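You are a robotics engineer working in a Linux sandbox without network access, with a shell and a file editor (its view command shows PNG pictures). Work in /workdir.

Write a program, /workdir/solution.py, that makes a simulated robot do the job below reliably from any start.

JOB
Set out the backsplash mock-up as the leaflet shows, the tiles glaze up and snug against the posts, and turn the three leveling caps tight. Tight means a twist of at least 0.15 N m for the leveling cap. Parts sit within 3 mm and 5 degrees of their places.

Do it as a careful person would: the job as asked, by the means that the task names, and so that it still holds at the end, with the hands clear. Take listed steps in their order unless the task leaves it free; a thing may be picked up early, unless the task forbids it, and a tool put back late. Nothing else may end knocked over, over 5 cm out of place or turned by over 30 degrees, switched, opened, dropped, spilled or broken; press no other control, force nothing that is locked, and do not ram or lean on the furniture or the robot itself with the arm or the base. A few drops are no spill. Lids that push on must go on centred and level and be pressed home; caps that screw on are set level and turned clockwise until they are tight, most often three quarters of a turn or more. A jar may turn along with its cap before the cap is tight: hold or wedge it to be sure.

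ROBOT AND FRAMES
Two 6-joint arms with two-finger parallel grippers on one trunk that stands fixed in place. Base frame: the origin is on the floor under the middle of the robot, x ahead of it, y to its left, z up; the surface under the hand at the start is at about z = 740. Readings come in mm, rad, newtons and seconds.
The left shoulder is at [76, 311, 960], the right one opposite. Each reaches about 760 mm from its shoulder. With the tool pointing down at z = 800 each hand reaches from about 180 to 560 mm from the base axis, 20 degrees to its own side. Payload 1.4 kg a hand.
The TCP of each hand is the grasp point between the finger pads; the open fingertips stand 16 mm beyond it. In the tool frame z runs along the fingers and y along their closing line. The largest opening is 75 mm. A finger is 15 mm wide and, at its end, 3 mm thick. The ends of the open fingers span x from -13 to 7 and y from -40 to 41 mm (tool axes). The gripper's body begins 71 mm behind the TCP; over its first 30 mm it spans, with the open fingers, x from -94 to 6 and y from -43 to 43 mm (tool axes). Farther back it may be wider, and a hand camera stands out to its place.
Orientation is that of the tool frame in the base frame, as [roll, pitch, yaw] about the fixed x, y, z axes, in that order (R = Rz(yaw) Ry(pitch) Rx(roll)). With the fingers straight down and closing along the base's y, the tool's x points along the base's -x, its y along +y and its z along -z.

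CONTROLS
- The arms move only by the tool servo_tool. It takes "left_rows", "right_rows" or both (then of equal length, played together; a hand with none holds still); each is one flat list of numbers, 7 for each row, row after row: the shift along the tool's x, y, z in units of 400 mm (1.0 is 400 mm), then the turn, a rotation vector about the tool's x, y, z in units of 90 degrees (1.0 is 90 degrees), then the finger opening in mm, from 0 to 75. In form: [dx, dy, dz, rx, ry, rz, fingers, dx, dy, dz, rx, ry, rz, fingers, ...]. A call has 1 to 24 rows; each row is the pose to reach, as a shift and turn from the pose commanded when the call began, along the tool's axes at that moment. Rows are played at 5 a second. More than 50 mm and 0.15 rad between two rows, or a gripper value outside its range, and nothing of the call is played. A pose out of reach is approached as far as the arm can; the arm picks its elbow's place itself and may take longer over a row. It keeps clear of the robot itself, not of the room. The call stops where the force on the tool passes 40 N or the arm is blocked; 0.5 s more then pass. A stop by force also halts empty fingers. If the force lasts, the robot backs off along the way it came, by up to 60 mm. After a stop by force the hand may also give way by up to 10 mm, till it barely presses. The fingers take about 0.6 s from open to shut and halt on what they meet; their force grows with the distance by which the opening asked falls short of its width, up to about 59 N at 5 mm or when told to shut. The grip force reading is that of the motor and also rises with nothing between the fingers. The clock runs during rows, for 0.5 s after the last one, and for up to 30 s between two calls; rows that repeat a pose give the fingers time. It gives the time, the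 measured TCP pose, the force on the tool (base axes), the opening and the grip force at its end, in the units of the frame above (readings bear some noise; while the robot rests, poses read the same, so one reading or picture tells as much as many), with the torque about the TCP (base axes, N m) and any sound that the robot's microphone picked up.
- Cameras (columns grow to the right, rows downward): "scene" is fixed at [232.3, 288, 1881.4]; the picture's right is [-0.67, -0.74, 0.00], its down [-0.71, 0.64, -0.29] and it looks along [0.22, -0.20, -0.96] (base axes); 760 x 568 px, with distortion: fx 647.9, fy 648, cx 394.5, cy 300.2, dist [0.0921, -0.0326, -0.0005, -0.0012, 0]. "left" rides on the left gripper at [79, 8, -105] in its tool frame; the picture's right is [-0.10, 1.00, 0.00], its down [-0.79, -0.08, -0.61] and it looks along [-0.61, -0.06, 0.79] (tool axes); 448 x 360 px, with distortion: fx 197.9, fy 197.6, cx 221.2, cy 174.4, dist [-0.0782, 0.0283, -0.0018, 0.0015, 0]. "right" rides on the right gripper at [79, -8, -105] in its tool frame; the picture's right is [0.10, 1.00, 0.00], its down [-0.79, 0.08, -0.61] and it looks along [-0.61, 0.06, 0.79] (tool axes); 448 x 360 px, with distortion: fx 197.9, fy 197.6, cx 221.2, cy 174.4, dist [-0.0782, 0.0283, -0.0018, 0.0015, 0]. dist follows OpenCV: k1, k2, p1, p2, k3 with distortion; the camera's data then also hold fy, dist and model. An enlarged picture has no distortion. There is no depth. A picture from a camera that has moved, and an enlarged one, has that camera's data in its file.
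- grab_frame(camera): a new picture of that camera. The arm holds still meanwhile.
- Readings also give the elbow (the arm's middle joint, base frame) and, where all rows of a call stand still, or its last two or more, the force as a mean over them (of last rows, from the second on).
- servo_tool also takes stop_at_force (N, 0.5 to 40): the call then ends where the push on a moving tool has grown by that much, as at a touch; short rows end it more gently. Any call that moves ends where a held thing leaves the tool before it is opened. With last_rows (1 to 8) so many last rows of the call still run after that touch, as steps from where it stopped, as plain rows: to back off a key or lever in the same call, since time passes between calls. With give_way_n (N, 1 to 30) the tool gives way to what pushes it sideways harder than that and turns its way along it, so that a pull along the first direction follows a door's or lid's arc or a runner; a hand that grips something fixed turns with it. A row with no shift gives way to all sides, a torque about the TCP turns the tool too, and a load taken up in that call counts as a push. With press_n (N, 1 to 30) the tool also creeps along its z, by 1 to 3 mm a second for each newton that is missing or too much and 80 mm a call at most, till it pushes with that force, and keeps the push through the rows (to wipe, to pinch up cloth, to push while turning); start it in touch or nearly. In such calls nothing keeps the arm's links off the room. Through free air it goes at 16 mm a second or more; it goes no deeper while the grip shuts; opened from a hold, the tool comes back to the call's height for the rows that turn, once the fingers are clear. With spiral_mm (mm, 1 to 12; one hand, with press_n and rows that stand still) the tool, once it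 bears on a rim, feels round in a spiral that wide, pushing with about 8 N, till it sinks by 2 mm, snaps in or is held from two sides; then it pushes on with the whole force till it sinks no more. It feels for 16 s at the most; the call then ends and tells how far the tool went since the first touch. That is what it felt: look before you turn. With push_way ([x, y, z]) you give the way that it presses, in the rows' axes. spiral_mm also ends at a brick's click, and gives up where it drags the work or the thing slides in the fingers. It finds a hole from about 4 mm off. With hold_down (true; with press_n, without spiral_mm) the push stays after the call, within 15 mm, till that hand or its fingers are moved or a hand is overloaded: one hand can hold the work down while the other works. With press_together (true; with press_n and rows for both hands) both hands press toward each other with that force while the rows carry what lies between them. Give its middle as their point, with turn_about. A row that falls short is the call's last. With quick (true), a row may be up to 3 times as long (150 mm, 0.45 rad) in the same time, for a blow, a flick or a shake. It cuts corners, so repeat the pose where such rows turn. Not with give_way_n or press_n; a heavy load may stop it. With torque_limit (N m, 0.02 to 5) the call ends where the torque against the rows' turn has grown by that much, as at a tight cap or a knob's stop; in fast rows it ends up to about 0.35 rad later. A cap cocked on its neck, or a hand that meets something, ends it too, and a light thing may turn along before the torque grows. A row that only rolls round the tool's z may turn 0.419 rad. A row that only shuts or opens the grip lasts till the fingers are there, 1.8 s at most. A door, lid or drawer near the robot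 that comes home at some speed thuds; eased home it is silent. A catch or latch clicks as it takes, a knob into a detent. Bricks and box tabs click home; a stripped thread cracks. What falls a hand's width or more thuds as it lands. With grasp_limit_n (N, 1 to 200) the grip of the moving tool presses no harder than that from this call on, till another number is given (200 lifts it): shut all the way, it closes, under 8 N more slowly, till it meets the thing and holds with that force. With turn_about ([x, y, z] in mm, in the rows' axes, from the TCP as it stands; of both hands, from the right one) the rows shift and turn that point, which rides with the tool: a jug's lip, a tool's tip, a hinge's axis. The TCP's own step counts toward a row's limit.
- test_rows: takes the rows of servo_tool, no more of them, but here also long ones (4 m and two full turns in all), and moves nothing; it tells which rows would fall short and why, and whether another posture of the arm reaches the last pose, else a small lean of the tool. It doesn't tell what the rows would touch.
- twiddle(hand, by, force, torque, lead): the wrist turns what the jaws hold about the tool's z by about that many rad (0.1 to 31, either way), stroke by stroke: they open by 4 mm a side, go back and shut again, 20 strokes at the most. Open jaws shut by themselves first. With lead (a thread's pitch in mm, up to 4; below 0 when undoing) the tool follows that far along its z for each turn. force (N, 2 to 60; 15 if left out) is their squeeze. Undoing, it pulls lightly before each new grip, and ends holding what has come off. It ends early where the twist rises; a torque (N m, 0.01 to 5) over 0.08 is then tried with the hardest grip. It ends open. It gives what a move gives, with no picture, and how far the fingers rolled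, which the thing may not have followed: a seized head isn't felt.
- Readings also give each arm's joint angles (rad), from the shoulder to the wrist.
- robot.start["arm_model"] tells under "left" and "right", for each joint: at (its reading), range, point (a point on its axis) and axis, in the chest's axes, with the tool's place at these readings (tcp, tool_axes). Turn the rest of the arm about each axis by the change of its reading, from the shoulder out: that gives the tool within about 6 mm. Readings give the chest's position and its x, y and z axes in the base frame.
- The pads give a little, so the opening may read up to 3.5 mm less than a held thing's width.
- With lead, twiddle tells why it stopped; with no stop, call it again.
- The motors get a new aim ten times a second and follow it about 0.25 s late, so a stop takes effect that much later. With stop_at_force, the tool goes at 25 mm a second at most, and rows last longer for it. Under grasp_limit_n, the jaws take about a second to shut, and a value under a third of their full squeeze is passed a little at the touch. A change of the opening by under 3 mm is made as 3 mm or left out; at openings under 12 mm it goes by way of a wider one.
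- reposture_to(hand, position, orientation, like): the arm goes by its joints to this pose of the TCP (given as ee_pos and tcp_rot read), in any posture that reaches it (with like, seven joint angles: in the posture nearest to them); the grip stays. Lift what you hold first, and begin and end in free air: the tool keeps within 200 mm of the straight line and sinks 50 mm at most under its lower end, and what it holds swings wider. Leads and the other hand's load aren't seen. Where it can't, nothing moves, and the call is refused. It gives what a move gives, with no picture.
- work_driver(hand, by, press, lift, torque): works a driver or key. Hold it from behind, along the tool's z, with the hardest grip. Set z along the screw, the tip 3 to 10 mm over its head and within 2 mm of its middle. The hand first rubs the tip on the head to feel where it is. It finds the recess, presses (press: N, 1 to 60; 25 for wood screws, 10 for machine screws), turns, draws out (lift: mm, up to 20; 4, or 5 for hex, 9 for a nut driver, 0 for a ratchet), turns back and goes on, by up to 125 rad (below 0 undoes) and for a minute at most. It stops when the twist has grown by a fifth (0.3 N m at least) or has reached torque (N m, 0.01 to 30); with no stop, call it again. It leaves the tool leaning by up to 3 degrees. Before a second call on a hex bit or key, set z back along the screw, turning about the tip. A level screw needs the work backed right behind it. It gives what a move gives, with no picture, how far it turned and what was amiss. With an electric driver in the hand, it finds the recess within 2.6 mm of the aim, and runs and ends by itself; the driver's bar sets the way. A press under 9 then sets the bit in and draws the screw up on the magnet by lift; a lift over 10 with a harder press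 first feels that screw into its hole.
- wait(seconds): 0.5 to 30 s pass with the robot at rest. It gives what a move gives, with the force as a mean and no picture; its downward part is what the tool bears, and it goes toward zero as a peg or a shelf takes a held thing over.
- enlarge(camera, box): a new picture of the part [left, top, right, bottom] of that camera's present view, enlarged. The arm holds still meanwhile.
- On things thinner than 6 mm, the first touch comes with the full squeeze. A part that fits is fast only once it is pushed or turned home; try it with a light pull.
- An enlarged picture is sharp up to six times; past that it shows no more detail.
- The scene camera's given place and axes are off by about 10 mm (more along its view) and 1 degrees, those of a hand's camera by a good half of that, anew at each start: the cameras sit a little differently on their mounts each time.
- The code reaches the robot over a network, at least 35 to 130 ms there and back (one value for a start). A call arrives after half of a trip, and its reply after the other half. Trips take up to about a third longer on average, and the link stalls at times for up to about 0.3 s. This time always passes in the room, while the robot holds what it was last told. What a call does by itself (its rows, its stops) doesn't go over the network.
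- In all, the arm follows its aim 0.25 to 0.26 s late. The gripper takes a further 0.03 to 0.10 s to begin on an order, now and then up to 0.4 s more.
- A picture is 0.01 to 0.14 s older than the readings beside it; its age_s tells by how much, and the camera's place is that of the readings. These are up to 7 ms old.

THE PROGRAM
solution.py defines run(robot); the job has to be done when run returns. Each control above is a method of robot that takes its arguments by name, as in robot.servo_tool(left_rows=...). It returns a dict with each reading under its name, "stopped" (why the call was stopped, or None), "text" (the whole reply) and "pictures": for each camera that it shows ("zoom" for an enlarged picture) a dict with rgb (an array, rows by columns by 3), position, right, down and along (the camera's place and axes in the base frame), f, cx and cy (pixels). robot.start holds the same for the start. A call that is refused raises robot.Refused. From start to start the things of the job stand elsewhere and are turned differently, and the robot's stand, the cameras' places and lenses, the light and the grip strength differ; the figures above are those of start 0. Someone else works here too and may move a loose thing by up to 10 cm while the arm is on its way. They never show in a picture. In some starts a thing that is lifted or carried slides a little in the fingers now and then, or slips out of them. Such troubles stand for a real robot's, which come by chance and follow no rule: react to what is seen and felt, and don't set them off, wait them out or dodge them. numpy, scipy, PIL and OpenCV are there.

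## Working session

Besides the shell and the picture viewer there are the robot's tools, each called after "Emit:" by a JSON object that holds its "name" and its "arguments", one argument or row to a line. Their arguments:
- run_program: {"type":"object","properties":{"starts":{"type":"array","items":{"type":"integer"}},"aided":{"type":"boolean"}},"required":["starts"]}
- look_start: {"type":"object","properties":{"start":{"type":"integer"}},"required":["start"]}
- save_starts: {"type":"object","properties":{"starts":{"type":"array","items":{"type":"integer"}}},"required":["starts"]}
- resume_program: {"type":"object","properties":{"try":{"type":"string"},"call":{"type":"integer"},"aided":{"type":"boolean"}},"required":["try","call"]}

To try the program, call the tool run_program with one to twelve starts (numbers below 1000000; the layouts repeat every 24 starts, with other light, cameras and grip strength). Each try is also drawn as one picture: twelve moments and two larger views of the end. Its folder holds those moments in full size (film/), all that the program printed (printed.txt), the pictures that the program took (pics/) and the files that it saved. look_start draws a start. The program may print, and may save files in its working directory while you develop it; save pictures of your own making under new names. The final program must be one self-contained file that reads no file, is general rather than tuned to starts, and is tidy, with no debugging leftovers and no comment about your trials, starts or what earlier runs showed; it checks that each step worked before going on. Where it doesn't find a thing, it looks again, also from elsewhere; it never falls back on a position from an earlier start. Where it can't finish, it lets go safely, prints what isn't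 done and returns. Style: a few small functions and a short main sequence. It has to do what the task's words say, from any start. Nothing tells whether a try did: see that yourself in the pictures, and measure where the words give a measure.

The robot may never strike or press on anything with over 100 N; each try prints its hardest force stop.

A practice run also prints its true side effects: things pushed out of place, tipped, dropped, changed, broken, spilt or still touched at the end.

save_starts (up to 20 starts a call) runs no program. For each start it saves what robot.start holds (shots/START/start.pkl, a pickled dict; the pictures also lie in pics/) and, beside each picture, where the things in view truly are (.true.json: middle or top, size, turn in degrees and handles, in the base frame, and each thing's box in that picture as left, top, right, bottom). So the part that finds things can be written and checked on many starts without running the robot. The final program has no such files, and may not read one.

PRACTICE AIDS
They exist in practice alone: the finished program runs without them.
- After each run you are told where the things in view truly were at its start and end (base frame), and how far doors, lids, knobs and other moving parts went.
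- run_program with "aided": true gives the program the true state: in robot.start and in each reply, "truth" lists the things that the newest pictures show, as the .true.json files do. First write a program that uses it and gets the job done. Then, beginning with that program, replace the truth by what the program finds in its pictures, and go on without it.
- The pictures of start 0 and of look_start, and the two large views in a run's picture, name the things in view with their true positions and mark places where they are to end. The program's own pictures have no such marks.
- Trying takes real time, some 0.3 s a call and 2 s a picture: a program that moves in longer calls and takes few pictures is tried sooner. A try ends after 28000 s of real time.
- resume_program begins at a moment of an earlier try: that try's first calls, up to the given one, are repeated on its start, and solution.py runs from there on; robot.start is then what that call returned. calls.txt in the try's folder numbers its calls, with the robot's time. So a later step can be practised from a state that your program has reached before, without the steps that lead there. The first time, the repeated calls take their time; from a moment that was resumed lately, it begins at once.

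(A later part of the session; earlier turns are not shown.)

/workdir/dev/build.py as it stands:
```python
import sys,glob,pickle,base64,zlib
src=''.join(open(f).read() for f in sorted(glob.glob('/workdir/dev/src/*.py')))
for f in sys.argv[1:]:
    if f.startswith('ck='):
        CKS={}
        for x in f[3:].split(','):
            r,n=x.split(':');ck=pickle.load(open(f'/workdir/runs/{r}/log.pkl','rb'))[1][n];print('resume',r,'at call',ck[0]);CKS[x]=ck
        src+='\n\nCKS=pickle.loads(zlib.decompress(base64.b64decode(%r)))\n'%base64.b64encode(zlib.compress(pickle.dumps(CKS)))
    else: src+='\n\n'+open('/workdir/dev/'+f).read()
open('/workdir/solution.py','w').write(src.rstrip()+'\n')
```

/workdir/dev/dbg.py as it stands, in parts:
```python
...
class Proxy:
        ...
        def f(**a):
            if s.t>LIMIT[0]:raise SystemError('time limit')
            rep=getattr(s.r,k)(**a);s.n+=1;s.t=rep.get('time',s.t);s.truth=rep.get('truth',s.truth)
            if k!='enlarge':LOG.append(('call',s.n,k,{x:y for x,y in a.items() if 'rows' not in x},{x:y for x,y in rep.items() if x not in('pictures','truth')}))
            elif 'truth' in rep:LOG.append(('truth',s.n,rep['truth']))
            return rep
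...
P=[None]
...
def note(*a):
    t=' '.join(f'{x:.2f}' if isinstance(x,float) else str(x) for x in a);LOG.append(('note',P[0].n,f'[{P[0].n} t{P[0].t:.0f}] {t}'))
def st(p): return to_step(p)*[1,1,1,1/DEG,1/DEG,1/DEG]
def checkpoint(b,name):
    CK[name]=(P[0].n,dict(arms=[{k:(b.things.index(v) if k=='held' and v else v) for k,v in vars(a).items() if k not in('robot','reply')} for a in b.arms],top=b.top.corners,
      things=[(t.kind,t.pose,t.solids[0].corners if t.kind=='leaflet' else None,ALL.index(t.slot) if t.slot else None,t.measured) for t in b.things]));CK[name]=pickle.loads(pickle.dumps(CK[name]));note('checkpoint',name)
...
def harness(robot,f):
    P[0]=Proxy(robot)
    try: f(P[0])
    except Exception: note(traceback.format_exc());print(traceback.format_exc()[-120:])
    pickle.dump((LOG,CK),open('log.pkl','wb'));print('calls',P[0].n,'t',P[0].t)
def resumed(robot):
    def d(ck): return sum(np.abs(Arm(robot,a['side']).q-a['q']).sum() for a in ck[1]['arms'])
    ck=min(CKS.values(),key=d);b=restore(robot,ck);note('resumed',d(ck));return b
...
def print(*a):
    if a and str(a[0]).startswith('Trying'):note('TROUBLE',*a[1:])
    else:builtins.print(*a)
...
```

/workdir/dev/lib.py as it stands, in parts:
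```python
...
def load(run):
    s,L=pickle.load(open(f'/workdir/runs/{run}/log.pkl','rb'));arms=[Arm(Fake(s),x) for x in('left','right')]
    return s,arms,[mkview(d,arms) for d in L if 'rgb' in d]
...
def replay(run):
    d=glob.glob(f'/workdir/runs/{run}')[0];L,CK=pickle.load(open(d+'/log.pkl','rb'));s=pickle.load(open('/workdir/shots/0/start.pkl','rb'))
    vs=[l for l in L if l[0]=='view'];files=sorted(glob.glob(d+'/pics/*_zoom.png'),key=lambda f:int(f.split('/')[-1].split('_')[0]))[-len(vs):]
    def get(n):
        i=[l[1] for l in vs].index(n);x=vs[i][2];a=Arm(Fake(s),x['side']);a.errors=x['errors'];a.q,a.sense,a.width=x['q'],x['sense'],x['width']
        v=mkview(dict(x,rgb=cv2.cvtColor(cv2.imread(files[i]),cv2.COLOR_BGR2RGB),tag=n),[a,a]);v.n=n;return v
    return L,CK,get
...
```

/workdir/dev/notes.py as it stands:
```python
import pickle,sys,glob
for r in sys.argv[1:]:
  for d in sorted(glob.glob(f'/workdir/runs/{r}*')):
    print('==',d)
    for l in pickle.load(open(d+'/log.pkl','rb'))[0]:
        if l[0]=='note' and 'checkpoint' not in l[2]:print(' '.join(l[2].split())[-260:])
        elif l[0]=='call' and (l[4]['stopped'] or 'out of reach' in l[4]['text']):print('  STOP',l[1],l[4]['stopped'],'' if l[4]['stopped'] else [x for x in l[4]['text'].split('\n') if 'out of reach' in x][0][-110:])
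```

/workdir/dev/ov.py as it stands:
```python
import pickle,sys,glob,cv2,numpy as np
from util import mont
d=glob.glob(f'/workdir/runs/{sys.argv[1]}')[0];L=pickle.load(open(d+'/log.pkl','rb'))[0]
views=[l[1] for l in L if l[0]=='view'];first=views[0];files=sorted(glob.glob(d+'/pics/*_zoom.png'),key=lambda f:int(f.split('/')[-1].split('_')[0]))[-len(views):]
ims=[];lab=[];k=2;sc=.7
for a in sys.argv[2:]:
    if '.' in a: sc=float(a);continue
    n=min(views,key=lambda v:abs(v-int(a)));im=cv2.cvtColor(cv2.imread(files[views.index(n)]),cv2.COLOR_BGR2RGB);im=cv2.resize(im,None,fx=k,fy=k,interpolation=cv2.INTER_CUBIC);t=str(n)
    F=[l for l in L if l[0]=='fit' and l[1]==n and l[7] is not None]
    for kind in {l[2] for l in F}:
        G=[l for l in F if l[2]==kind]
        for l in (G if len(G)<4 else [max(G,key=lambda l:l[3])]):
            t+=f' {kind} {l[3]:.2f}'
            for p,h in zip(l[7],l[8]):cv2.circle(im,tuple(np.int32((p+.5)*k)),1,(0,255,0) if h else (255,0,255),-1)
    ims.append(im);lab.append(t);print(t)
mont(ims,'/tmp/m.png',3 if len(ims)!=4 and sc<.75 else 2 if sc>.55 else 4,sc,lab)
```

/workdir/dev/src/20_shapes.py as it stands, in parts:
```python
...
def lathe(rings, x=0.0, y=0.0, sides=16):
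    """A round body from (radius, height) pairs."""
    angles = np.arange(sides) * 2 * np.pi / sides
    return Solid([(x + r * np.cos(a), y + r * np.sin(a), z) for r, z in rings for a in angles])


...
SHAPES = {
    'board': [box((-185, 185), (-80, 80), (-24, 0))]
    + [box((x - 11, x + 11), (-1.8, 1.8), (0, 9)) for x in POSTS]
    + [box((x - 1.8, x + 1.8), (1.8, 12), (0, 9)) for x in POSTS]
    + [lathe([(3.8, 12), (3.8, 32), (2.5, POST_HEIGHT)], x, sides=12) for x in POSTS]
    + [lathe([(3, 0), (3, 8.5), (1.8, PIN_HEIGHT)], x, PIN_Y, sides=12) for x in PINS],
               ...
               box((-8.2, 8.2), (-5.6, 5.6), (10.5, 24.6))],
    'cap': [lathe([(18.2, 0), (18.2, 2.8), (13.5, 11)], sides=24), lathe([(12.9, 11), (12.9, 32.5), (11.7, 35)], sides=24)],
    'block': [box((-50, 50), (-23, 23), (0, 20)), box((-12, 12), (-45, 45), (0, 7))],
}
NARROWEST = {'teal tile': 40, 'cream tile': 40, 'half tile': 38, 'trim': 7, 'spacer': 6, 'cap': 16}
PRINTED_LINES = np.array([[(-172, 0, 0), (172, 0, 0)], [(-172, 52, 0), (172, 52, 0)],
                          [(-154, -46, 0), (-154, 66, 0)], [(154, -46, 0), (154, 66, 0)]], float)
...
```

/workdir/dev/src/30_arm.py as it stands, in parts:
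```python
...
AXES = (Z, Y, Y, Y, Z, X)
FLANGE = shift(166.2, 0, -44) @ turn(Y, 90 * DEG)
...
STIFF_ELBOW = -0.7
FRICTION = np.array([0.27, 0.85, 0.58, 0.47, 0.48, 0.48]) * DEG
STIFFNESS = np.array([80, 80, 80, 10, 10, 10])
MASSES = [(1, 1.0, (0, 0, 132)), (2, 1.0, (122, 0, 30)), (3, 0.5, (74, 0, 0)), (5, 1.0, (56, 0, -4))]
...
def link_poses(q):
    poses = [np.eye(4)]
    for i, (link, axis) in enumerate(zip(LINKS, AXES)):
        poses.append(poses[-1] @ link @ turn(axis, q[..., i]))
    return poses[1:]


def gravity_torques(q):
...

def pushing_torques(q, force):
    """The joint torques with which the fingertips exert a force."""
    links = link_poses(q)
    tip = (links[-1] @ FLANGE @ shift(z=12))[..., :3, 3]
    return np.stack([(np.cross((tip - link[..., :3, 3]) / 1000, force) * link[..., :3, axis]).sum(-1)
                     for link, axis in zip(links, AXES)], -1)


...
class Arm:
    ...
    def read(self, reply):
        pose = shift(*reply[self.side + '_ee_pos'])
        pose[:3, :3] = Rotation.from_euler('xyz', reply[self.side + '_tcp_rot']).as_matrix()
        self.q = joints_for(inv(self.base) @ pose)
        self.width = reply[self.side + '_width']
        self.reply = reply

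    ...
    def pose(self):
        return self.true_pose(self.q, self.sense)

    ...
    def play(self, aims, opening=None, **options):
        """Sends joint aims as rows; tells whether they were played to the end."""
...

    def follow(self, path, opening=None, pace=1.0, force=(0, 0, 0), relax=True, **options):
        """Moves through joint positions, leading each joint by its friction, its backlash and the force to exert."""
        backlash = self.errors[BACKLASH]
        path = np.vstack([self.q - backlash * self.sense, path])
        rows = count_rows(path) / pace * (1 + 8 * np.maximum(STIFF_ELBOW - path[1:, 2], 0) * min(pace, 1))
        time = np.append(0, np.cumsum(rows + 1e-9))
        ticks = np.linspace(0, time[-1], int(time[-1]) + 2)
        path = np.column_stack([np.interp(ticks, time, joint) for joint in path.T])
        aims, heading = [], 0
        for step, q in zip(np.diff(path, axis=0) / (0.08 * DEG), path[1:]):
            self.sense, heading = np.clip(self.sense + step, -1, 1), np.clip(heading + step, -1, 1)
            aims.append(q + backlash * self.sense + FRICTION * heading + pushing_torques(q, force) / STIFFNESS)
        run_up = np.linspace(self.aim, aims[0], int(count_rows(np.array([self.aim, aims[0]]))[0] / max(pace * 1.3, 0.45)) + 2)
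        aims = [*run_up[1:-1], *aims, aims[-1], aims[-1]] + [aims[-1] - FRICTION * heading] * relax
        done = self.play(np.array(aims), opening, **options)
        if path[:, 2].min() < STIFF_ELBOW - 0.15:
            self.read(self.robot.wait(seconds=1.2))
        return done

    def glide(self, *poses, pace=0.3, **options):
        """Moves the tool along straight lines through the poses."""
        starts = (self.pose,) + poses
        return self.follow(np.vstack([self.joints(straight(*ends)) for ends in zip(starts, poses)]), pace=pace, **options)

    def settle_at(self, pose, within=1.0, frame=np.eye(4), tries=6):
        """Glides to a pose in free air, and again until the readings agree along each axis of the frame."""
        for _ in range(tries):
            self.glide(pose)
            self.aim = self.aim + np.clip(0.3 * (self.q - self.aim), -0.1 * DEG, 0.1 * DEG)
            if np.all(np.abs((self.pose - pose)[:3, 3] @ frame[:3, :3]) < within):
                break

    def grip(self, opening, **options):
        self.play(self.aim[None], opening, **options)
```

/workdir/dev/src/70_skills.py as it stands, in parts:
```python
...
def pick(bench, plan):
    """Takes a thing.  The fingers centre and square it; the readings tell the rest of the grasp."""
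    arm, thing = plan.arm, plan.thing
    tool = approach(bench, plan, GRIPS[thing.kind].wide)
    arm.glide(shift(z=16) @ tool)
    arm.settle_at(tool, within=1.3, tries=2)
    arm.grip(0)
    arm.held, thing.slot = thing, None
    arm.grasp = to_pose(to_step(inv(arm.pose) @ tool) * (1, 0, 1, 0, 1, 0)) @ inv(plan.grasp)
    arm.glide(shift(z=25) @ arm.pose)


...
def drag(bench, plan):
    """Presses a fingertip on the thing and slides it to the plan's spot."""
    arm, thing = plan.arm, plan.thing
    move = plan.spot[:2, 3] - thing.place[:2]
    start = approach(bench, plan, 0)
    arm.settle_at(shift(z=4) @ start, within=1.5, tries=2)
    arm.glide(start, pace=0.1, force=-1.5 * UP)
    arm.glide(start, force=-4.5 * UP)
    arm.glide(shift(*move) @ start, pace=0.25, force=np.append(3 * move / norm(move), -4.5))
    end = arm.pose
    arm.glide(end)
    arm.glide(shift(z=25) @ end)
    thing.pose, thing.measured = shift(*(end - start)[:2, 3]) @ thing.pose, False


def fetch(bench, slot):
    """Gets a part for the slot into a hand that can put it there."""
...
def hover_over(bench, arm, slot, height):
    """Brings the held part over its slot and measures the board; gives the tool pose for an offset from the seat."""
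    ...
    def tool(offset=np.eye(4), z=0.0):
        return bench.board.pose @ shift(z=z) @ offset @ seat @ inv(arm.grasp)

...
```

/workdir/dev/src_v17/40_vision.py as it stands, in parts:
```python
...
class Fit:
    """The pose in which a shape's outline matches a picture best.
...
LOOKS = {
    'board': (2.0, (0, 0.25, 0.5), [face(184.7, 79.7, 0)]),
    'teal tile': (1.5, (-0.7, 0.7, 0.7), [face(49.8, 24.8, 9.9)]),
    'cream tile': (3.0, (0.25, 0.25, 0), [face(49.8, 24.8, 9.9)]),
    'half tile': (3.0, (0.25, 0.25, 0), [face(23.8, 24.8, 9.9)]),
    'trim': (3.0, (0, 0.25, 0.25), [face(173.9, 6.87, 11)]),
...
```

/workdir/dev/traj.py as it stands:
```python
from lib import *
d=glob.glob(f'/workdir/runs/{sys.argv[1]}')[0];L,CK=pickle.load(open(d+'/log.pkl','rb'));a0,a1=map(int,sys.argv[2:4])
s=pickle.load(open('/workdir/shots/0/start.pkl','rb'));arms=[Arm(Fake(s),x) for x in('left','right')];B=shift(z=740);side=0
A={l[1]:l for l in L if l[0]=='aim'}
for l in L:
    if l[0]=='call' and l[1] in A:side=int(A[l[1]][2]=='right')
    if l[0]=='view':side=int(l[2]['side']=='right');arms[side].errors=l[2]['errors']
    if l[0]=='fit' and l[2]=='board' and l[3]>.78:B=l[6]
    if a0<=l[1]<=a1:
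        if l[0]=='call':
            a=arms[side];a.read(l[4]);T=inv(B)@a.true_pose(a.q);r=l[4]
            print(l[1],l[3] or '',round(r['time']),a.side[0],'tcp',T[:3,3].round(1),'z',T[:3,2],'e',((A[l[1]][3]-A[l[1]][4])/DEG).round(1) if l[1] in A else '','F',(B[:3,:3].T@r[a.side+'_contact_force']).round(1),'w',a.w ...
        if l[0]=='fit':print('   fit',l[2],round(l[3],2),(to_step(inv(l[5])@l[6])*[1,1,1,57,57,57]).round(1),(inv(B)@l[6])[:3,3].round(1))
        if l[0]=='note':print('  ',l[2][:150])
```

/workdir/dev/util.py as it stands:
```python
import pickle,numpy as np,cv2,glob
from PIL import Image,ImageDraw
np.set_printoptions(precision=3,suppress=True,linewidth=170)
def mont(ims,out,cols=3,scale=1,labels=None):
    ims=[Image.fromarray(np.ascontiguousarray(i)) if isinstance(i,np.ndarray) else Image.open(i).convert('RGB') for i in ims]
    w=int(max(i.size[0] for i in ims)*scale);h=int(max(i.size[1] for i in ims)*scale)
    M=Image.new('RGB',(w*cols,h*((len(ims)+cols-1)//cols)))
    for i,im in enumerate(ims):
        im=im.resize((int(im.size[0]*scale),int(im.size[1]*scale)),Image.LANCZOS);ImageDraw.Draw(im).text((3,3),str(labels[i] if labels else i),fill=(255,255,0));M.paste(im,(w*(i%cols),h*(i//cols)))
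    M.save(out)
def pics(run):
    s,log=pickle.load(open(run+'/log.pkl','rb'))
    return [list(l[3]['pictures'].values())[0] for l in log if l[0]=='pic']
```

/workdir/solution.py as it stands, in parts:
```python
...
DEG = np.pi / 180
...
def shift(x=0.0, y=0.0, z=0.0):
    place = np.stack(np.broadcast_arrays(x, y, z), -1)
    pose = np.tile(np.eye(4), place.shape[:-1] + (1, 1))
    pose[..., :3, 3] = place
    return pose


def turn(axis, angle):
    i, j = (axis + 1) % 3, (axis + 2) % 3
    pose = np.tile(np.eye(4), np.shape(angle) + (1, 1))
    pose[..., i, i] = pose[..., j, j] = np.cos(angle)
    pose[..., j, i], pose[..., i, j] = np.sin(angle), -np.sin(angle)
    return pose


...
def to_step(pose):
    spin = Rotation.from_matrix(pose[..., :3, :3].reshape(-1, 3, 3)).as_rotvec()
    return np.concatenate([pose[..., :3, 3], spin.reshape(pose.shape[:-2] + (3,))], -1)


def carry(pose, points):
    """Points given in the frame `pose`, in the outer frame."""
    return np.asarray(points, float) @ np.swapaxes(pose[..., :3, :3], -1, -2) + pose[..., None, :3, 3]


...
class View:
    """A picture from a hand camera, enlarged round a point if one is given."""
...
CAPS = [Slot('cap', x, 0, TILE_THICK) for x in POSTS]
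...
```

View /workdir/start0/pics/000_scene.png

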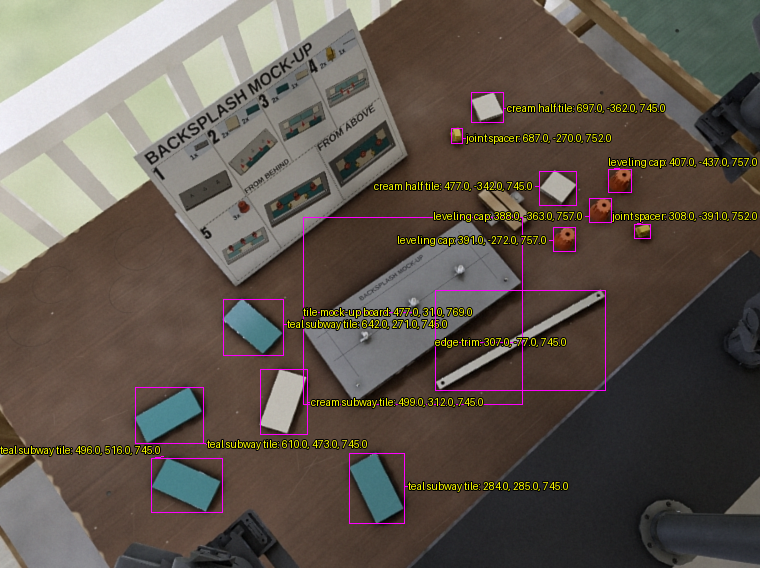

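```bash
cd /workdir/dev; rm -rf src_v20; cp -r src src_v20; python3 - <<'E'
import re
p='src/30_arm.py';s=open(p).read()
s=s.replace('''FRICTION = np.array([0.27, 0.85, 0.58, 0.47, 0.48, 0.48]) * DEG
''','''FRICTION = np.array([0.27, 0.47, 0.58, 0.47, 0.48, 0.48]) * DEG
FRICTION_PER_LOAD = np.array([0, 0.052, 0, 0, 0, 0]) * DEG
PAYLOAD_SHARE = np.array([0, 0.2, 0.2, 1, 1, 1])
''')
s=s.replace('''def pushing_torques(q, force):
    """The joint torques with which the fingertips exert a force."""
    links = link_poses(q)
    tip = (links[-1] @ FLANGE @ shift(z=12))[..., :3, 3]
    return np.stack([(np.cross((tip - link[..., :3, 3]) / 1000, force) * link[..., :3, axis]).sum(-1)
                     for link, axis in zip(links, AXES)], -1)
''','''def jacobian(q, point=(0, 0, 12)):
    """For each joint, how fast a point of the tool frame shifts and the tool turns."""
    links = np.array(link_poses(q))
    axes = links[range(6), :3, AXES]
    return np.hstack([np.cross(axes, carry(links[-1] @ FLANGE, [point]) - links[:, :3, 3]), axes])
''')
s=s.replace('''    def follow(self''','''    def lead(self, q, heading=0, force=(0, 0, 0)):
        """How far the aims must be ahead of the joints to move them, bear the load and exert a force."""
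        torques = jacobian(q)[:, :3] @ force
        if self.held:
            torques += PAYLOAD_SHARE * jacobian(q, self.grasp[:3, 3])[:, Z] * WEIGHTS[self.held.kind]
        return heading * (FRICTION + FRICTION_PER_LOAD * np.abs(gravity_torques(q))) + torques / 1000 / STIFFNESS

    def follow(self''')
s=s.replace('''        """Moves through joint positions, leading each joint by its friction, its backlash and the force to exert."""
''','''        """Moves through joint positions; tells whether nothing stopped it."""
''')
s=s.replace("aims.append(q + backlash * self.sense + FRICTION * heading + pushing_torques(q, force) / STIFFNESS)","aims.append(q + backlash * self.sense + self.lead(q, heading, force))")
s=s.replace("[aims[-1] - FRICTION * heading] * relax","[aims[-1] + self.lead(q) - self.lead(q, heading)] * relax")
a=s.index("    def settle_at");b=s.index("    def grip")
s=s[:a]+'''    def settle_at(self, pose, within=(1.0, 1.0, 1.5), frame=np.eye(4)):
        """Glides to a pose in free air and steers the rest with the wrist; tells whether it got there."""
        for _ in range(3):
            self.glide(pose)
            if np.all(np.abs(self.pose - pose)[:3, 3] < (4, 4, 1.6)):
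                break
        return self.steer(pose, within, frame)

    def steer(self, pose, within, frame=np.eye(4), force=(0, 0, 0), tries=10):
        """Corrects the tool's x, y and turn (in degrees) in a level frame with the wrist, whose joints stick least."""
        weights = np.zeros((3, 6))
        weights[:2, :3], weights[2, 5] = frame[:3, :2].T, 1 / DEG
        weights /= np.array(within)[:, None]
        heading = np.zeros(6)
        for _ in range(tries):
            miss = weights @ np.append((pose - self.pose)[:3, 3], to_step(pose @ inv(self.pose))[3:])
            if np.abs(miss).max() < 1:
                break
            rates = weights @ jacobian(self.q, (0, 0, 0))[3:].T
            need = np.append(np.zeros(3), np.linalg.solve(rates.T @ rates + np.eye(3) / (0.8 * DEG) ** 2, rates.T @ miss))
            need[np.abs(need) < min(0.08 * DEG, 0.9 * np.abs(need).max())] = 0
            anew = self.q + need + self.lead(self.q, 0.8 * np.sign(need), force)
            aim = np.where(np.sign(need) == heading, self.aim + 0.7 * need, anew)
            heading, before = np.sign(need), self.q
            self.play(np.append(self.aim[:3], aim[3:])[None])
            self.sense = np.clip(self.sense + (self.q - before) / (0.08 * DEG), -1, 1)
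        if heading.any():
            self.play(np.append(self.aim[:3], (self.q + self.lead(self.q, 0, force))[3:])[None])
        return np.abs(miss).max() < 1

'''+s[b:]
open(p,'w').write(s)
p='src/20_shapes.py';s=open(p).read()
s=s.replace("PRINTED_LINES =","WEIGHTS = {'teal tile': 1.1, 'cream tile': 1.1, 'half tile': 0.53, 'trim': 0.6, 'spacer': 0.0, 'cap': 0.1}\nPRINTED_LINES =",1)
open(p,'w').write(s)
p='src/70_skills.py';s=open(p).read()
s=s.replace("arm.settle_at(tool, within=1.3, tries=2)","arm.settle_at(tool, (1.3, 1.3, 2))")
s=s.replace("arm.settle_at(shift(z=4) @ start, within=1.5, tries=2)","arm.settle_at(shift(z=4) @ start, (1.5, 1.5, 5))")
open(p,'w').write(s)
E
cat > p9.py <<'E'
def tr(b,kind='cap',near=None):
    T=P[0].truth or [];C=[x for x in T if kind in x['name']]
    if not C:return None
    x=min(C,key=lambda x:norm(np.array(x['centre'][:2])-near[:2]));return x['centre'],x['foot_top_z'],x['yaw'],x['tilt']
def job(robot):
    b=resumed(robot);slot=CAPS[1]
    arm=fetch(b,slot);cap=arm.held;tool=hover_over(b,arm,slot,45);B=b.board.pose
    def say(tag):
        p=inv(b.board.pose)@arm.pose@arm.grasp;note(tag,'cap',p[:3,3],'up',(p[:3,2]/DEG)[:2],'e',(arm.aim-arm.q)/DEG,'F',arm.reply[arm.side+'_contact_force'],'T',arm.reply[arm.side+'_ft_torque'],'w',arm.width)
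    say('hover')
    rng=np.random.default_rng(0)
    for k in range(6):
        n=P[0].n;goal=tool(shift(*rng.normal(size=2)*3),30);arm.glide(goal);e0=st(inv(B)@arm.pose@inv(goal)@B)[5],(B[:3,:3].T@(arm.pose-goal)[:3,3])
        ok=arm.steer(goal,(.4,.4,.3),B);note('steer',ok,P[0].n-n,e0[1],e0[0],'->',B[:3,:3].T@(arm.pose-goal)[:3,3],st(inv(B)@arm.pose@inv(goal)@B)[5])
    arm.settle_at(tool(z=28),(.5,.5,2),B);say('above');View(arm);note(tr(b,near=B[:3,3]))
    arm.glide(tool(z=20),pace=.1);say('20')
    arm.glide(tool(z=12),pace=.1);say('12');View(arm);note(tr(b,near=B[:3,3]))
    z=(inv(B)@arm.pose@arm.grasp)[2,3]-10
    if z<14:
        arm.glide(tool(z=5),pace=.1);say('5');z=(inv(B)@arm.pose@arm.grasp)[2,3]-10
    if z<7:
        arm.glide(tool(z=0),pace=.1);say('0');z=(inv(B)@arm.pose@arm.grasp)[2,3]-10
    View(arm);note(tr(b,near=B[:3,3]));checkpoint(b,'set')
    for k in range(3):
        arm.glide(*[tool(turn(Z,-a*DEG),z-1) for a in (20*k+10,20*k+20)],pace=.5);say('turn');View(arm);note(tr(b,near=B[:3,3]))
    arm.held=None;arm.grip(40);View(arm);note(tr(b,near=B[:3,3]));note(arm.reply['text'])
def run(robot): harness(robot,job)
E
python3 build.py dbg.py ck=020_start0:tiles p9.py; python3 -c "import ast;ast.parse(open('/workdir/solution.py').read())"
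```

```text
resume 020_start0 at call 418
```

Emit:
{"name": "resume_program", "arguments": {
  "try": "020_start0",
  "call": 418,
  "aided": true
}}

```text
start 0: the program ran to its end; ended at 825 s after 8 calls; force stops 0; side effects: none; picture: runs/021_start0/film.png
truly, at the start (base frame, mm): tile mock-up board middle [477.0, 31.0, 769.0], turned -95.0 degrees; cream half tile middle [697.0, -362.0, 745.0], turned -111.0 degrees; teal subway tile middle [284.0, 285.0, 745.0], turned -13.0 degrees; teal subway tile middle [610.0, 473.0, 745.0], turned -100.0 degrees; cream half tile middle [477.0, -342.0, 745.0], turned -80.0 degrees; teal subway tile middle [642.0, 271.0, 745.0], turned 9.0 degrees; cream subway tile middle [499.0, 312.0, 745.0], turned -57.0 degrees; teal subway tile middle [496.0, 516.0, 745.0], turned -154.0 degrees; joint spacer middle [687.0, -270.0, 752.0], turned -119.0 degrees; joint spacer middle [308.0, -391.0, 752.0], turned 157.0 degrees; edge trim middle [307.0, -77.0, 745.0], turned -102.0 degrees; leveling cap middle [391.0, -272.0, 757.0], turned 101.0 degrees; leveling cap middle [388.0, -363.0, 757.0], turned 162.0 degrees; leveling cap middle [407.0, -437.0, 757.0], turned -70.0 degrees
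truly, at the end (base frame, mm): tile mock-up board middle [477.0, 31.0, 769.0], turned -95.0 degrees; cream half tile middle [492.0, -101.0, 769.0], turned -95.0 degrees; teal subway tile middle [460.0, 137.0, 769.0], turned 83.0 degrees; teal subway tile middle [441.0, -72.0, 769.0], turned -94.0 degrees; cream half tile middle [516.0, 157.0, 769.0], turned -95.0 degrees; teal subway tile middle [509.0, 80.0, 769.0], turned -95.0 degrees; cream subway tile middle [450.0, 34.0, 769.0], turned -97.0 degrees; teal subway tile middle [499.0, -23.0, 769.0], turned 85.0 degrees; joint spacer middle [687.0, -270.0, 752.0], turned -119.0 degrees; joint spacer middle [308.0, -391.0, 752.0], turned 157.0 degrees; edge trim middle [307.0, -77.0, 745.0], turned -102.0 degrees; leveling cap middle [391.0, -272.0, 757.0], turned 101.0 degrees; leveling cap middle [388.0, -363.0, 757.0], turned 162.0 degrees; leveling cap middle [407.0, -437.0, 757.0], turned -70.0 degrees
n approach
    raise Trouble('the %s is not where it was' % thing.kind)
<run_path>.Trouble: the cap is not where it was

calls 426 t 825.1
```

```bash
cd /workdir/dev; python3 notes.py 021 | cut -c1-300; python3 traj.py 021_start0 418 430; python3 ov.py 021_start0 421 423 426
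```

```text
== /workdir/runs/021_start0
[418 t0] resumed 0.00
show(r,*a));return r File "solution.py", line 1159, in pick tool = approach(bench, plan, GRIPS[thing.kind].wide) File "solution.py", line 1152, in approach raise Trouble('the %s is not where it was' % thing.kind) <run_path>.Trouble: the cap is not where it was
   [418 t0] resumed 0.00
419  813 r tcp [ 432.3 -433.6   71.4] z [-0.06  0.04 -1.  ] e [-0.1 -0.2  0.2 -0.1 -0.3  0.2] F [ 0.3 -0.4 -0.6] w 74.7 q [-0.35  0.85 -0.28  1.06  0.02 -0.  ] 
   fit cap 0.88 [-2.7 -1.4  1.8 -0.   0.5 -1.5] [ 422.4 -437.7    1.8]
421  816 r tcp [ 432.1 -261.9   76.4] z [-0.    0.01 -1.  ] e [ 0.1 -0.3  0.7 -0.5 -0.5  0.2] F [-2.7 -0.4 -0.1] w 74.7 q [ 0.09  0.7  -0.02  0.95  0.02 -0.  ] 
   fit cap 0.88 [-1.6  0.2  0.6  0.2 -0.   3.7] [ 405.6 -271.2    0.6]
423  818 r tcp [ 432.2 -366.2   74.6] z [ 0. -0. -1.] e [ 0.4 -0.6  0.8 -0.1 -0.1 -0.1] F [-1.2 -0.3  0.2] w 74.7 q [-0.19  0.71 -0.04  0.95  0.01  0.  ] 
   fit cap 0.9 [-0.9 -0.8  1.3 -0.  -0.1  0.5] [ 402.9 -362.2    1.3]
425  825 r tcp [ 425.1 -433.5   79.3] z [-0.12 -0.41 -0.9 ] e [-0.1 -0.1  0.1  0.2 -0.1  0.1] F [-0.7  0.3 -0.3] w 45.9 q [-0.28  0.58  0.16  0.89 -0.44  1.58] 
   fit cap 0.77 [ 0.6 -0.2 -0.2  0.6  0.9  2. ] [ 422.5 -437.1    1.6]
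   [426 t825] Traceback (most recent call last):
  File "solution.py", line 1384, in harness
    try: f(P[0])
         ~^^^^^^
  File "solution.py", line
420 cap 0.88
422 cap 0.88
426 cap 0.77
```

View /tmp/m.png

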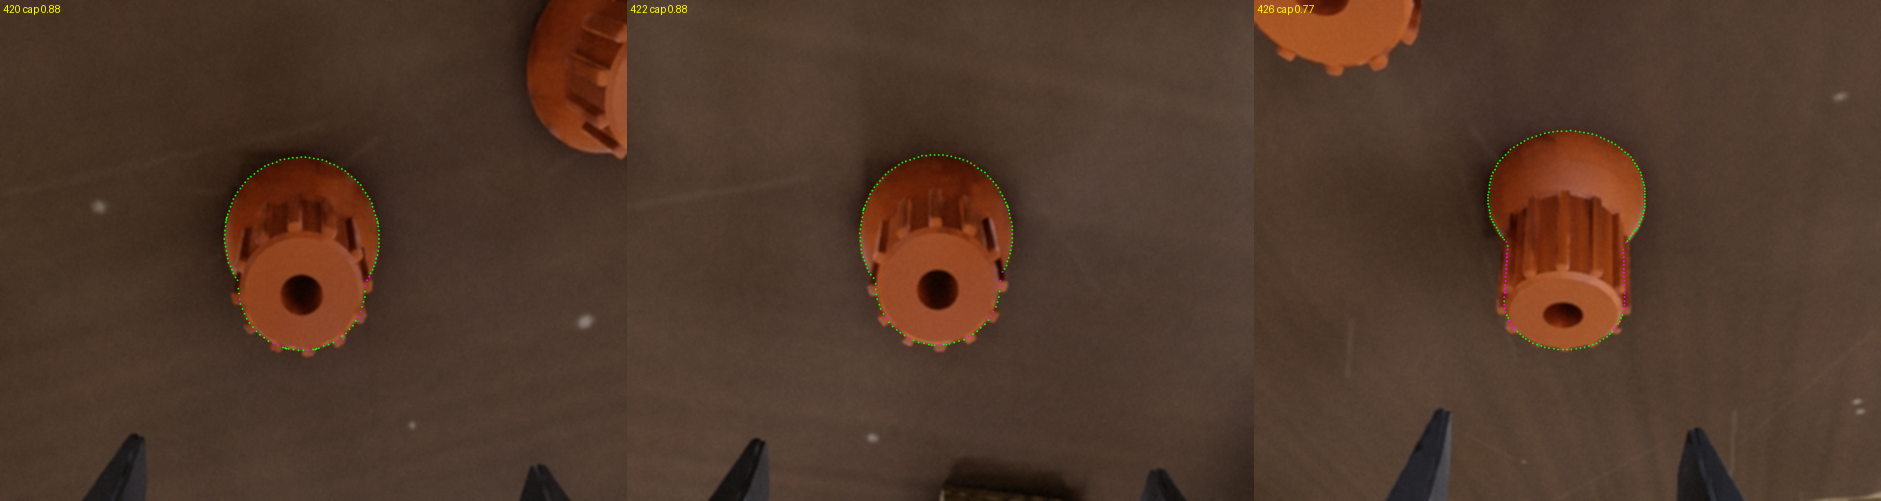

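```bash
cd /workdir/dev; cat > t27.py <<'E'
from lib import *
L,CK,get=replay('021_start0')
F=[l for l in L if l[0]=='fit' and l[2]=='cap']
V=[(get(l[1]),l[5]) for l in F]
for r in (0,3,4,5,9,10):
    s,arms,vs=load(f'009_start{r}')
    for v in vs:
        if v.tag=='part' or 'part' in str(v.tag):
            pass
print({str(v.tag)[:30] for v in vs},vs[-1].d.keys())
for name,sol in dict(old=SHAPES['cap'],
   a=[SHAPES['cap'][0],lathe([(13.6,11),(13.6,31.5),(11.9,35)],sides=24)],
   b=[SHAPES['cap'][0],lathe([(14,11),(14,29),(12.9,33),(11.7,35)],sides=24)],
   c=[SHAPES['cap'][0],lathe([(14,11),(13.8,27),(12.9,32.5),(11.7,35)],sides=24)],
   d=[SHAPES['cap'][0],lathe([(14.2,11),(13.8,24),(12.9,32.5),(11.7,35)],sides=24)]).items():
    LOOKS['cap']=(1.0,(1,-1,0),sol)
    print(name,[(round(f.score,2),f.pose[:3,3].round(1).tolist()) for v,g in V for f in [Fit(v,'cap',g,[8,8,2,.015,.015,.1],search=7)]])
E
OMP_NUM_THREADS=1 timeout 200 python3 t27.py
```

```text
{"('survey', 0, np.int64(1), np.", "('survey', 42, np.int64(1), np", "('cal', 3, np.int64(0))", "('cal', 6, np.int64(1))", "('cal', 4, np.int64(0))", "('part', {'name': 'cream half ", "('part', {'name': 'leveling ca", "('cal', 2, np.int64(8))", "('cal', 1, np.int64(0))", "('survey', -21, np.int64(1), n", "('cal', 2, np.int64(2))", "('cal', 8, np.int64(0))", "('part', {'name': 'teal subway", "('cal', 0, np.int64(0))", "('survey', -42, np.int64(1), n", "('fingers', 75)", "('cal', 0, np.int64(2))", "('survey', 21, np.int64(1), np", "('part', {'name': 'edge trim',", "('cal', 5, np.int64(0))", "('part', {'name': 'joint space", "('cal', 6, np.int64(0))", "('cal', 10, np.int64(0))", "('fingers', 14)", "('fingers', 40)", "('cal', 7, np.int64(0))", "('cal', 9, np.int64(1))", "('part', {'name': 'cream subwa", "('cal', 9, np.int64(0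))"} dict_keys(['tag', 'side', 'q', 'sense', 'width', 'rgb', 'f', 'centre', 'aim', 'reply'])
old [(0.86, [422.4, -437.7, 741.8]), (0.85, [405.6, -271.2, 740.5]), (0.9, [402.9, -362.2, 741.3]), (0.77, [422.5, -437.1, 741.6])]
a [(0.85, [422.4, -437.7, 741.5]), (0.81, [405.6, -271.2, 740.5]), (0.86, [403.0, -362.2, 740.8]), (0.81, [422.6, -436.9, 741.8])]
b [(0.86, [422.4, -437.7, 741.5]), (0.84, [405.6, -271.2, 740.4]), (0.89, [403.0, -362.2, 740.8]), (0.86, [422.6, -436.8, 742.0])]
c [(0.87, [422.4, -437.7, 741.8]), (0.81, [405.6, -271.2, 740.6]), (0.91, [402.9, -362.2, 741.0]), (0.85, [422.6, -436.8, 742.0])]
d [(0.87, [422.4, -437.7, 741.7]), (0.84, [405.6, -271.2, 740.5]), (0.93, [402.9, -362.2, 741.1]), (0.85, [422.6, -436.8, 741.9])]
```

```bash
cd /workdir/dev; python3 - <<'E'
p='src/20_shapes.py';s=open(p).read()
s=s.replace("""    'cap': [lathe([(18.2, 0), (18.2, 2.8), (13.5, 11)], sides=24), lathe([(12.9, 11), (12.9, 32.5), (11.7, 35)], sides=24)],
""","""    'cap': [lathe([(18.2, 0), (18.2, 2.8), (13.5, 11)], sides=24),
            lathe([(14.2, 11), (13.8, 24), (12.9, 32.5), (11.7, 35)], sides=24)],
""")
open(p,'w').write(s)
E
python3 build.py dbg.py ck=020_start0:tiles p9.py
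```

```text
resume 020_start0 at call 418
```

Emit:
{"name": "resume_program", "arguments": {
  "try": "020_start0",
  "call": 418,
  "aided": true
}}

```text
start 0: the program ran to its end; ended at 904 s after 74 calls; force stops 0; side effects: tm cap2 is still touched; picture: runs/022_start0/film.png
truly, at the start (base frame, mm): tile mock-up board middle [477.0, 31.0, 769.0], turned -95.0 degrees; cream half tile middle [697.0, -362.0, 745.0], turned -111.0 degrees; teal subway tile middle [284.0, 285.0, 745.0], turned -13.0 degrees; teal subway tile middle [610.0, 473.0, 745.0], turned -100.0 degrees; cream half tile middle [477.0, -342.0, 745.0], turned -80.0 degrees; teal subway tile middle [642.0, 271.0, 745.0], turned 9.0 degrees; cream subway tile middle [499.0, 312.0, 745.0], turned -57.0 degrees; teal subway tile middle [496.0, 516.0, 745.0], turned -154.0 degrees; joint spacer middle [687.0, -270.0, 752.0], turned -119.0 degrees; joint spacer middle [308.0, -391.0, 752.0], turned 157.0 degrees; edge trim middle [307.0, -77.0, 745.0], turned -102.0 degrees; leveling cap middle [391.0, -272.0, 757.0], turned 101.0 degrees; leveling cap middle [388.0, -363.0, 757.0], turned 162.0 degrees; leveling cap middle [407.0, -437.0, 757.0], turned -70.0 degrees
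truly, at the end (base frame, mm): tile mock-up board middle [477.0, 30.0, 769.0], turned -95.0 degrees; cream half tile middle [492.0, -101.0, 769.0], turned -95.0 degrees; teal subway tile middle [459.0, 137.0, 769.0], turned 83.0 degrees; teal subway tile middle [441.0, -72.0, 769.0], turned -94.0 degrees; cream half tile middle [516.0, 157.0, 769.0], turned -95.0 degrees; teal subway tile middle [508.0, 80.0, 769.0], turned -95.0 degrees; cream subway tile middle [450.0, 33.0, 769.0], turned -97.0 degrees; teal subway tile middle [499.0, -24.0, 769.0], turned 85.0 degrees; joint spacer middle [687.0, -270.0, 752.0], turned -119.0 degrees; joint spacer middle [308.0, -391.0, 752.0], turned 157.0 degrees; edge trim middle [307.0, -77.0, 745.0], turned -102.0 degrees; leveling cap middle [391.0, -272.0, 757.0], turned 101.0 degrees; leveling cap middle [388.0, -363.0, 757.0], turned 162.0 degrees; leveling cap middle [477.0, 30.0, 803.0], turned -5.0 degrees; leaflet middle [819.0, 38.0, 873.0], turned -90.0 degrees
calls 492 t 904.3
```

```bash
cd /workdir/dev; python3 notes.py 022 | cut -c1-300
```

```text
== /workdir/runs/022_start0
[418 t0] resumed 0.00
[432 t834] pick cap r c 0.33 lean 25 w 25.80 [-1.1 -0. -0.8 -0. -0.6 0. ]
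[436 t840] hover cap [-2.1 3.2 53.2] up [0.3 0.7] e [ 0.2 -0.6 0.7 -0. -0.3 0.3] F [-1.4, -1.8, -0.5] T [0.06, 0.0, 0.05] w 25.80
[444 t848] steer True 8 [ 3.5 0.3 -1.6] -0.04 -> [-0.6 -0.2 2.2] 0.33
[453 t857] steer True 9 [1.7 0.9 2. ] -0.22 -> [ 0.2 -0.1 -0.1] -0.00
[460 t863] steer True 7 [ 1.1 1.2 -1.1] -0.28 -> [0.6 0.4 1. ] 0.04
[461 t865] steer True 1 [-0.3 -0.3 -2.5] -0.01 -> [-0.3 -0.3 -2.5] -0.01
[465 t869] steer True 4 [ 2.2 0.4 -1.9] 0.14 -> [ 1.7 -1.3 -2. ] 0.07
[471 t875] steer True 6 [-2.2 2.1 2.2] 0.21 -> [ 1.4 -0.2 -0.6] 0.08
[475 t880] above cap [ 0.1 0.2 37.4] up [0.3 0.2] e [ 0.1 0. -0.3 0.1 0.1 0.1] F [-0.4, 0.0, -0.8] T [-0.02, 0.02, -0.03] w 25.80
[476 t880] ([476.0, 31.0, 819.0], [801.0, 836.0], 49.0, 1)
[477 t882] 20 cap [-1. 0.2 30.5] up [0. 0.1] e [-0. -0.3 0.6 -0.4 -0.1 0.1] F [5.5, 3.8, 0.2] T [0.02, 0.1, 0.04] w 25.80
[478 t884] 12 cap [-1. -0.3 22.3] up [0. 0.3] e [-0. -0.4 0.8 -0.7 -0.3 -0. ] F [-1.4, -1.2, -0.1] T [-0.02, -0.03, 0.01] w 25.50
[479 t884] ([477.0, 31.0, 803.0], [786.0, 821.0], 51.0, 0)
[480 t886] 5 cap [ 0.2 0.8 22.2] up [0.2 0.1] e [ 0.2 0.4 0.9 -1.3 -0.2 0. ] F [9.7, 7.7, 2.7] T [-0.08, 0.47, -0.07] w 25.50
[481 t886] ([477.0, 31.0, 803.0], [786.0, 821.0], 52.0, 0)
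[482 t889] turn cap [-0.3 0.1 22.3] up [0.3 0.3] e [ 0.2 0.1 0.1 -0.1 -0.6 0.6] F [-2.8, -2.3, -1.5] T [0.2, -0.16, 0.05] w 25.50
[483 t889] ([477.0, 31.0, 803.0], [786.0, 821.0], 32.0, 0)
[485 t894] turn cap [-0.2 0.4 22. ] up [0.4 0.4] e [ 0.2 -0.2 0.7 -0.4 -0.6 0.3] F [-0.1, 0.7, 0.3] T [0.05, 0.04, 0.01] w 25.50
[486 t894] ([477.0, 31.0, 803.0], [786.0, 821.0], 12.0, 0)
[489 t903] turn cap [ 2.6 0.9 19.8] up [ 0.7 -3.2] e [-0.4 2.4 3.2 2.5 1.8 1.9] F [1.7, 3.1, 7.5] T [-0.6, 0.47, 0.07] w 25.80
[490 t903] ([477.0, 30.0, 803.0], [785.0, 821.0], -4.0, 0)
[492 t904] ([477.0, 30.0, 803.0], [785.0, 821.0], -5.0, 0)
_joint angles: [0.726, 1.356, 0.0, 0.309, 1.504, 2.009, 1.571] right_elbow: [268.0, -115.1, 1015.9] right joints allow a turn about the tool's z of: [0.349, 0.0] chest position: [-0.1, 0.2, 960.0] chest axes: [[1.0, 0.0, 0.0], [0.0, 1.0, 0.0], [0.0, 0.0, 1.0]]
```

```bash
cd /workdir/dev; cat > jt.py <<'E'
from lib import *
d=glob.glob(f'/workdir/runs/{sys.argv[1]}')[0];L,CK=pickle.load(open(d+'/log.pkl','rb'));a0,a1=map(int,sys.argv[2:4]);last=None
for l in L:
    if a0<=l[1]<=a1:
        if l[0]=='aim':
            if last is not None:print(l[1],'daim',(l[3]-last[3])/DEG,'dq',(l[4]-last[4])/DEG,'e',(l[3]-l[4])/DEG)
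            last=l
        if l[0]=='note':print('  ',l[2][:150])
E
python3 jt.py 022_start0 436 476
```

```text
   [436 t840] hover cap [-2.1  3.2 53.2] up [0.3 0.7] e [ 0.2 -0.6  0.7 -0.  -0.3  0.3] F [-1.4, -1.8, -0.5] T [0.06, 0.0, 0.05] w 25.80
438 daim [ 0.    0.    0.   -1.28  1.63  0.41] dq [ 0.13 -0.03  0.03 -1.16  0.76  0.28] e [ 0.27  0.36 -0.99  0.27  0.47  0.36]
439 daim [ 0.    0.    0.    0.69 -1.02 -0.36] dq [-0.03 -0.04  0.01  0.03 -0.26 -0.14] e [ 0.3   0.4  -1.    0.93 -0.29  0.14]
440 daim [0.   0.   0.   0.41 0.28 0.34] dq [0.07 0.01 0.   0.63 0.01 0.07] e [ 0.23  0.39 -1.01  0.72 -0.02  0.4 ]
441 daim [ 0.    0.    0.   -0.74 -0.52 -0.4 ] dq [-0.01  0.07 -0.99  0.18 -0.09 -0.04] e [ 0.24  0.32 -0.02 -0.2  -0.46  0.04]
442 daim [ 0.    0.    0.    1.45 -0.08  0.  ] dq [-0.07  0.01  0.21  0.4  -0.07 -0.06] e [ 0.31  0.3  -0.23  0.85 -0.48  0.09]
443 daim [ 0.    0.    0.    0.19 -0.06  0.38] dq [-0.14  0.11 -0.28  0.61  0.02  0.06] e [ 0.45  0.2   0.05  0.42 -0.56  0.41]
444 daim [ 0.    0.    0.   -0.45  0.55 -0.41] dq [ 0.06 -0.06  0.17 -0.3   0.12 -0.19] e [ 0.39  0.26 -0.12  0.27 -0.12  0.19]
   [444 t848] steer True 8 [ 3.5  0.3 -1.6] -0.04 -> [-0.6 -0.2  2.2] 0.33
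445 daim [-0.35 -0.12  0.34 -0.46 -0.71 -0.14] dq [-0.14  0.2  -0.36  0.63 -0.93  0.06] e [ 0.17 -0.06  0.57 -0.82  0.09 -0.01]
446 daim [0.   0.   0.   0.31 0.9  0.  ] dq [ 0.04  0.11 -0.08 -0.08  0.49  0.13] e [ 0.13 -0.17  0.65 -0.43  0.5  -0.14]
447 daim [ 0.    0.    0.    0.4   0.22 -0.33] dq [ 0.05 -0.13  0.26  0.01  0.24 -0.09] e [ 0.09 -0.03  0.39 -0.03  0.47 -0.38]
448 daim [ 0.    0.    0.   -0.62  0.07  0.38] dq [-0.05  0.03 -0.01 -0.03  0.29 -0.11] e [ 0.14 -0.06  0.4  -0.62  0.25  0.11]
449 daim [ 0.    0.    0.   -0.15 -0.85  0.  ] dq [-0.04  0.01  0.   -0.07 -0.14 -0.05] e [ 0.18 -0.07  0.4  -0.7  -0.46  0.16]
450 daim [ 0.    0.    0.   -0.11 -0.16  0.32] dq [ 0.09 -0.01  0.03 -0.04 -0.22  0.19] e [ 0.09 -0.06  0.38 -0.77 -0.4   0.29]
451 daim [ 0.    0.    0.   -0.1   0.39 -0.29] dq [-0.09  0.   -0.01 -0.28  0.17 -0.02] e [ 0.18 -0.06  0.38 -0.6  -0.18  0.02]
452 daim [0.   0.   0.   1.07 0.   0.  ] dq [ 0.09 -0.09  0.14 -0.   -0.09 -0.02] e [ 0.09  0.03  0.24  0.48 -0.08  0.04]
453 daim [ 0.    0.    0.   -0.51  0.08 -0.04] dq [-0.02  0.08  0.04 -0.02  0.06 -0.  ] e [ 0.11 -0.05  0.21 -0.01 -0.07  0.  ]
   [453 t857] steer True 9 [1.7 0.9 2. ] -0.22 -> [ 0.2 -0.1 -0.1] -0.00
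454 daim [ 0.4   0.91 -1.71  0.52 -0.73  0.19] dq [ 0.38  0.92 -1.29  0.28 -0.95  0.29] e [ 0.13 -0.05 -0.21  0.24  0.16 -0.1 ]
455 daim [0.   0.   0.   0.   0.78 0.  ] dq [-0.08 -0.04  0.03 -0.05  0.48 -0.14] e [ 0.21 -0.02 -0.25  0.28  0.45  0.04]
456 daim [0.   0.   0.   0.   0.13 0.  ] dq [-0.01  0.08 -0.55  0.5   0.21 -0.  ] e [ 0.21 -0.1   0.3  -0.21  0.38  0.05]
457 daim [ 0.    0.    0.    0.71 -0.39  0.  ] dq [-0.02 -0.03  0.01  0.3  -0.05  0.03] e [ 0.23 -0.07  0.29  0.2   0.04  0.01]
458 daim [ 0.    0.    0.   -0.74  0.    0.  ] dq [-0.02 -0.01  0.06 -0.27  0.18 -0.12] e [ 0.26 -0.05  0.24 -0.28 -0.14  0.13]
459 daim [ 0.    0.    0.    0.25 -0.42  0.34] dq [ 0.04 -0.   -0.09  0.16 -0.39  0.1 ] e [ 0.22 -0.05  0.32 -0.18 -0.18  0.37]
460 daim [ 0.    0.    0.    0.16  0.17 -0.37] dq [-0.08 -0.11  0.18 -0.14  0.13 -0.09] e [ 0.3   0.06  0.14  0.11 -0.14  0.09]
   [460 t863] steer True 7 [ 1.1  1.2 -1.1] -0.28 -> [0.6 0.4 1. ] 0.04
461 daim [-0.77 -0.86  1.52 -1.2  -0.05 -0.58] dq [-0.42 -0.37  1.42 -0.95 -0.2  -0.43] e [-0.05 -0.43  0.25 -0.13  0.01 -0.06]
   [461 t865] steer True 1 [-0.3 -0.3 -2.5] -0.01 -> [-0.3 -0.3 -2.5] -0.01
462 daim [ 1.2  -0.11  0.16  0.14 -0.37  1.  ] dq [ 0.94 -0.32  0.39  0.25 -0.22  0.61] e [ 0.21 -0.22  0.02 -0.24 -0.14  0.33]
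463 daim [ 0.    0.    0.   -0.41  1.04  0.36] dq [ 0.07  0.14 -0.35  0.19  0.41  0.06] e [ 0.13 -0.37  0.37 -0.85  0.49  0.63]
464 daim [ 0.    0.    0.   -0.07 -0.5   0.18] dq [ 0.03 -0.07  0.06 -0.04 -0.14  0.23] e [ 0.11 -0.3   0.32 -0.88  0.13  0.58]
465 daim [ 0.    0.    0.    0.85 -0.14 -0.58] dq [-0.02  0.05  0.06  0.32 -0.06 -0.05] e [ 0.12 -0.34  0.26 -0.34  0.05  0.05]
   [465 t869] steer True 4 [ 2.2  0.4 -1.9] 0.14 -> [ 1.7 -1.3 -2. ] 0.07
466 daim [-0.52  0.82 -1.41  0.21 -0.29 -0.32] dq [-0.43  0.75 -2.04  0.06 -0.04 -0.45] e [ 0.03 -0.27  0.89 -0.19 -0.19  0.18]
467 daim [ 0.    0.    0.    1.27 -0.29  0.36] dq [-0.08  0.04 -0.07  1.6  -0.15  0.04] e [ 0.11 -0.31  0.95 -0.52 -0.33  0.5 ]
468 daim [ 0.    0.    0.   -0.64  1.04  0.1 ] dq [ 0.04 -0.01  0.06 -0.47  0.44  0.07] e [ 0.08 -0.3   0.89 -0.69  0.27  0.53]
469 daim [ 0.    0.    0.   -0.26 -0.28  0.08] dq [ 0.01  0.05 -0.02 -0.   -0.04  0.12] e [ 0.06 -0.35  0.91 -0.95  0.03  0.48]
470 daim [ 0.    0.    0.   -0.25  0.43 -0.49] dq [ 0.09 -0.04  0.13 -0.59  0.23 -0.01] e [-0.03 -0.3   0.79 -0.61  0.23  0.01]
471 daim [ 0.    0.    0.    0.58 -0.24 -0.01] dq [-0.15  0.01  0.21  0.09  0.17 -0.14] e [ 0.13 -0.31  0.58 -0.12 -0.18  0.14]
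   [471 t875] steer True 6 [-2.2  2.1  2.2] 0.21 -> [ 1.4 -0.2 -0.6] 0.08
472 daim [ 0.05 -0.38  1.08 -1.48 -0.61 -0.12] dq [ 0.22 -0.78  2.22 -1.84 -0.64  0.09] e [-0.04  0.08 -0.57  0.24 -0.14 -0.07]
473 daim [-0.05  0.03  0.   -0.01 -0.   -0.02] dq [-0.29  0.02 -0.23  0.13  0.16 -0.18] e [ 0.2   0.1  -0.34  0.1  -0.3   0.09]
474 daim [ 0.    0.    0.   -0.67  1.03  0.39] dq [ 0.06  0.14 -0.18 -0.03  0.39  0.04] e [ 0.14 -0.04 -0.16 -0.54  0.33  0.44]
475 daim [ 0.    0.    0.    0.51 -0.34 -0.44] dq [ 0.03 -0.07  0.11 -0.1  -0.13 -0.09] e [ 0.11  0.03 -0.27  0.07  0.12  0.09]
   [475 t880] above cap [ 0.1  0.2 37.4] up [0.3 0.2] e [ 0.1  0.  -0.3  0.1  0.1  0.1] F [-0.4, 0.0, -0.8] T [-0.02, 0.02, -0.03] w 25.80
   [476 t880] ([476.0, 31.0, 819.0], [801.0, 836.0], 49.0, 1)
```

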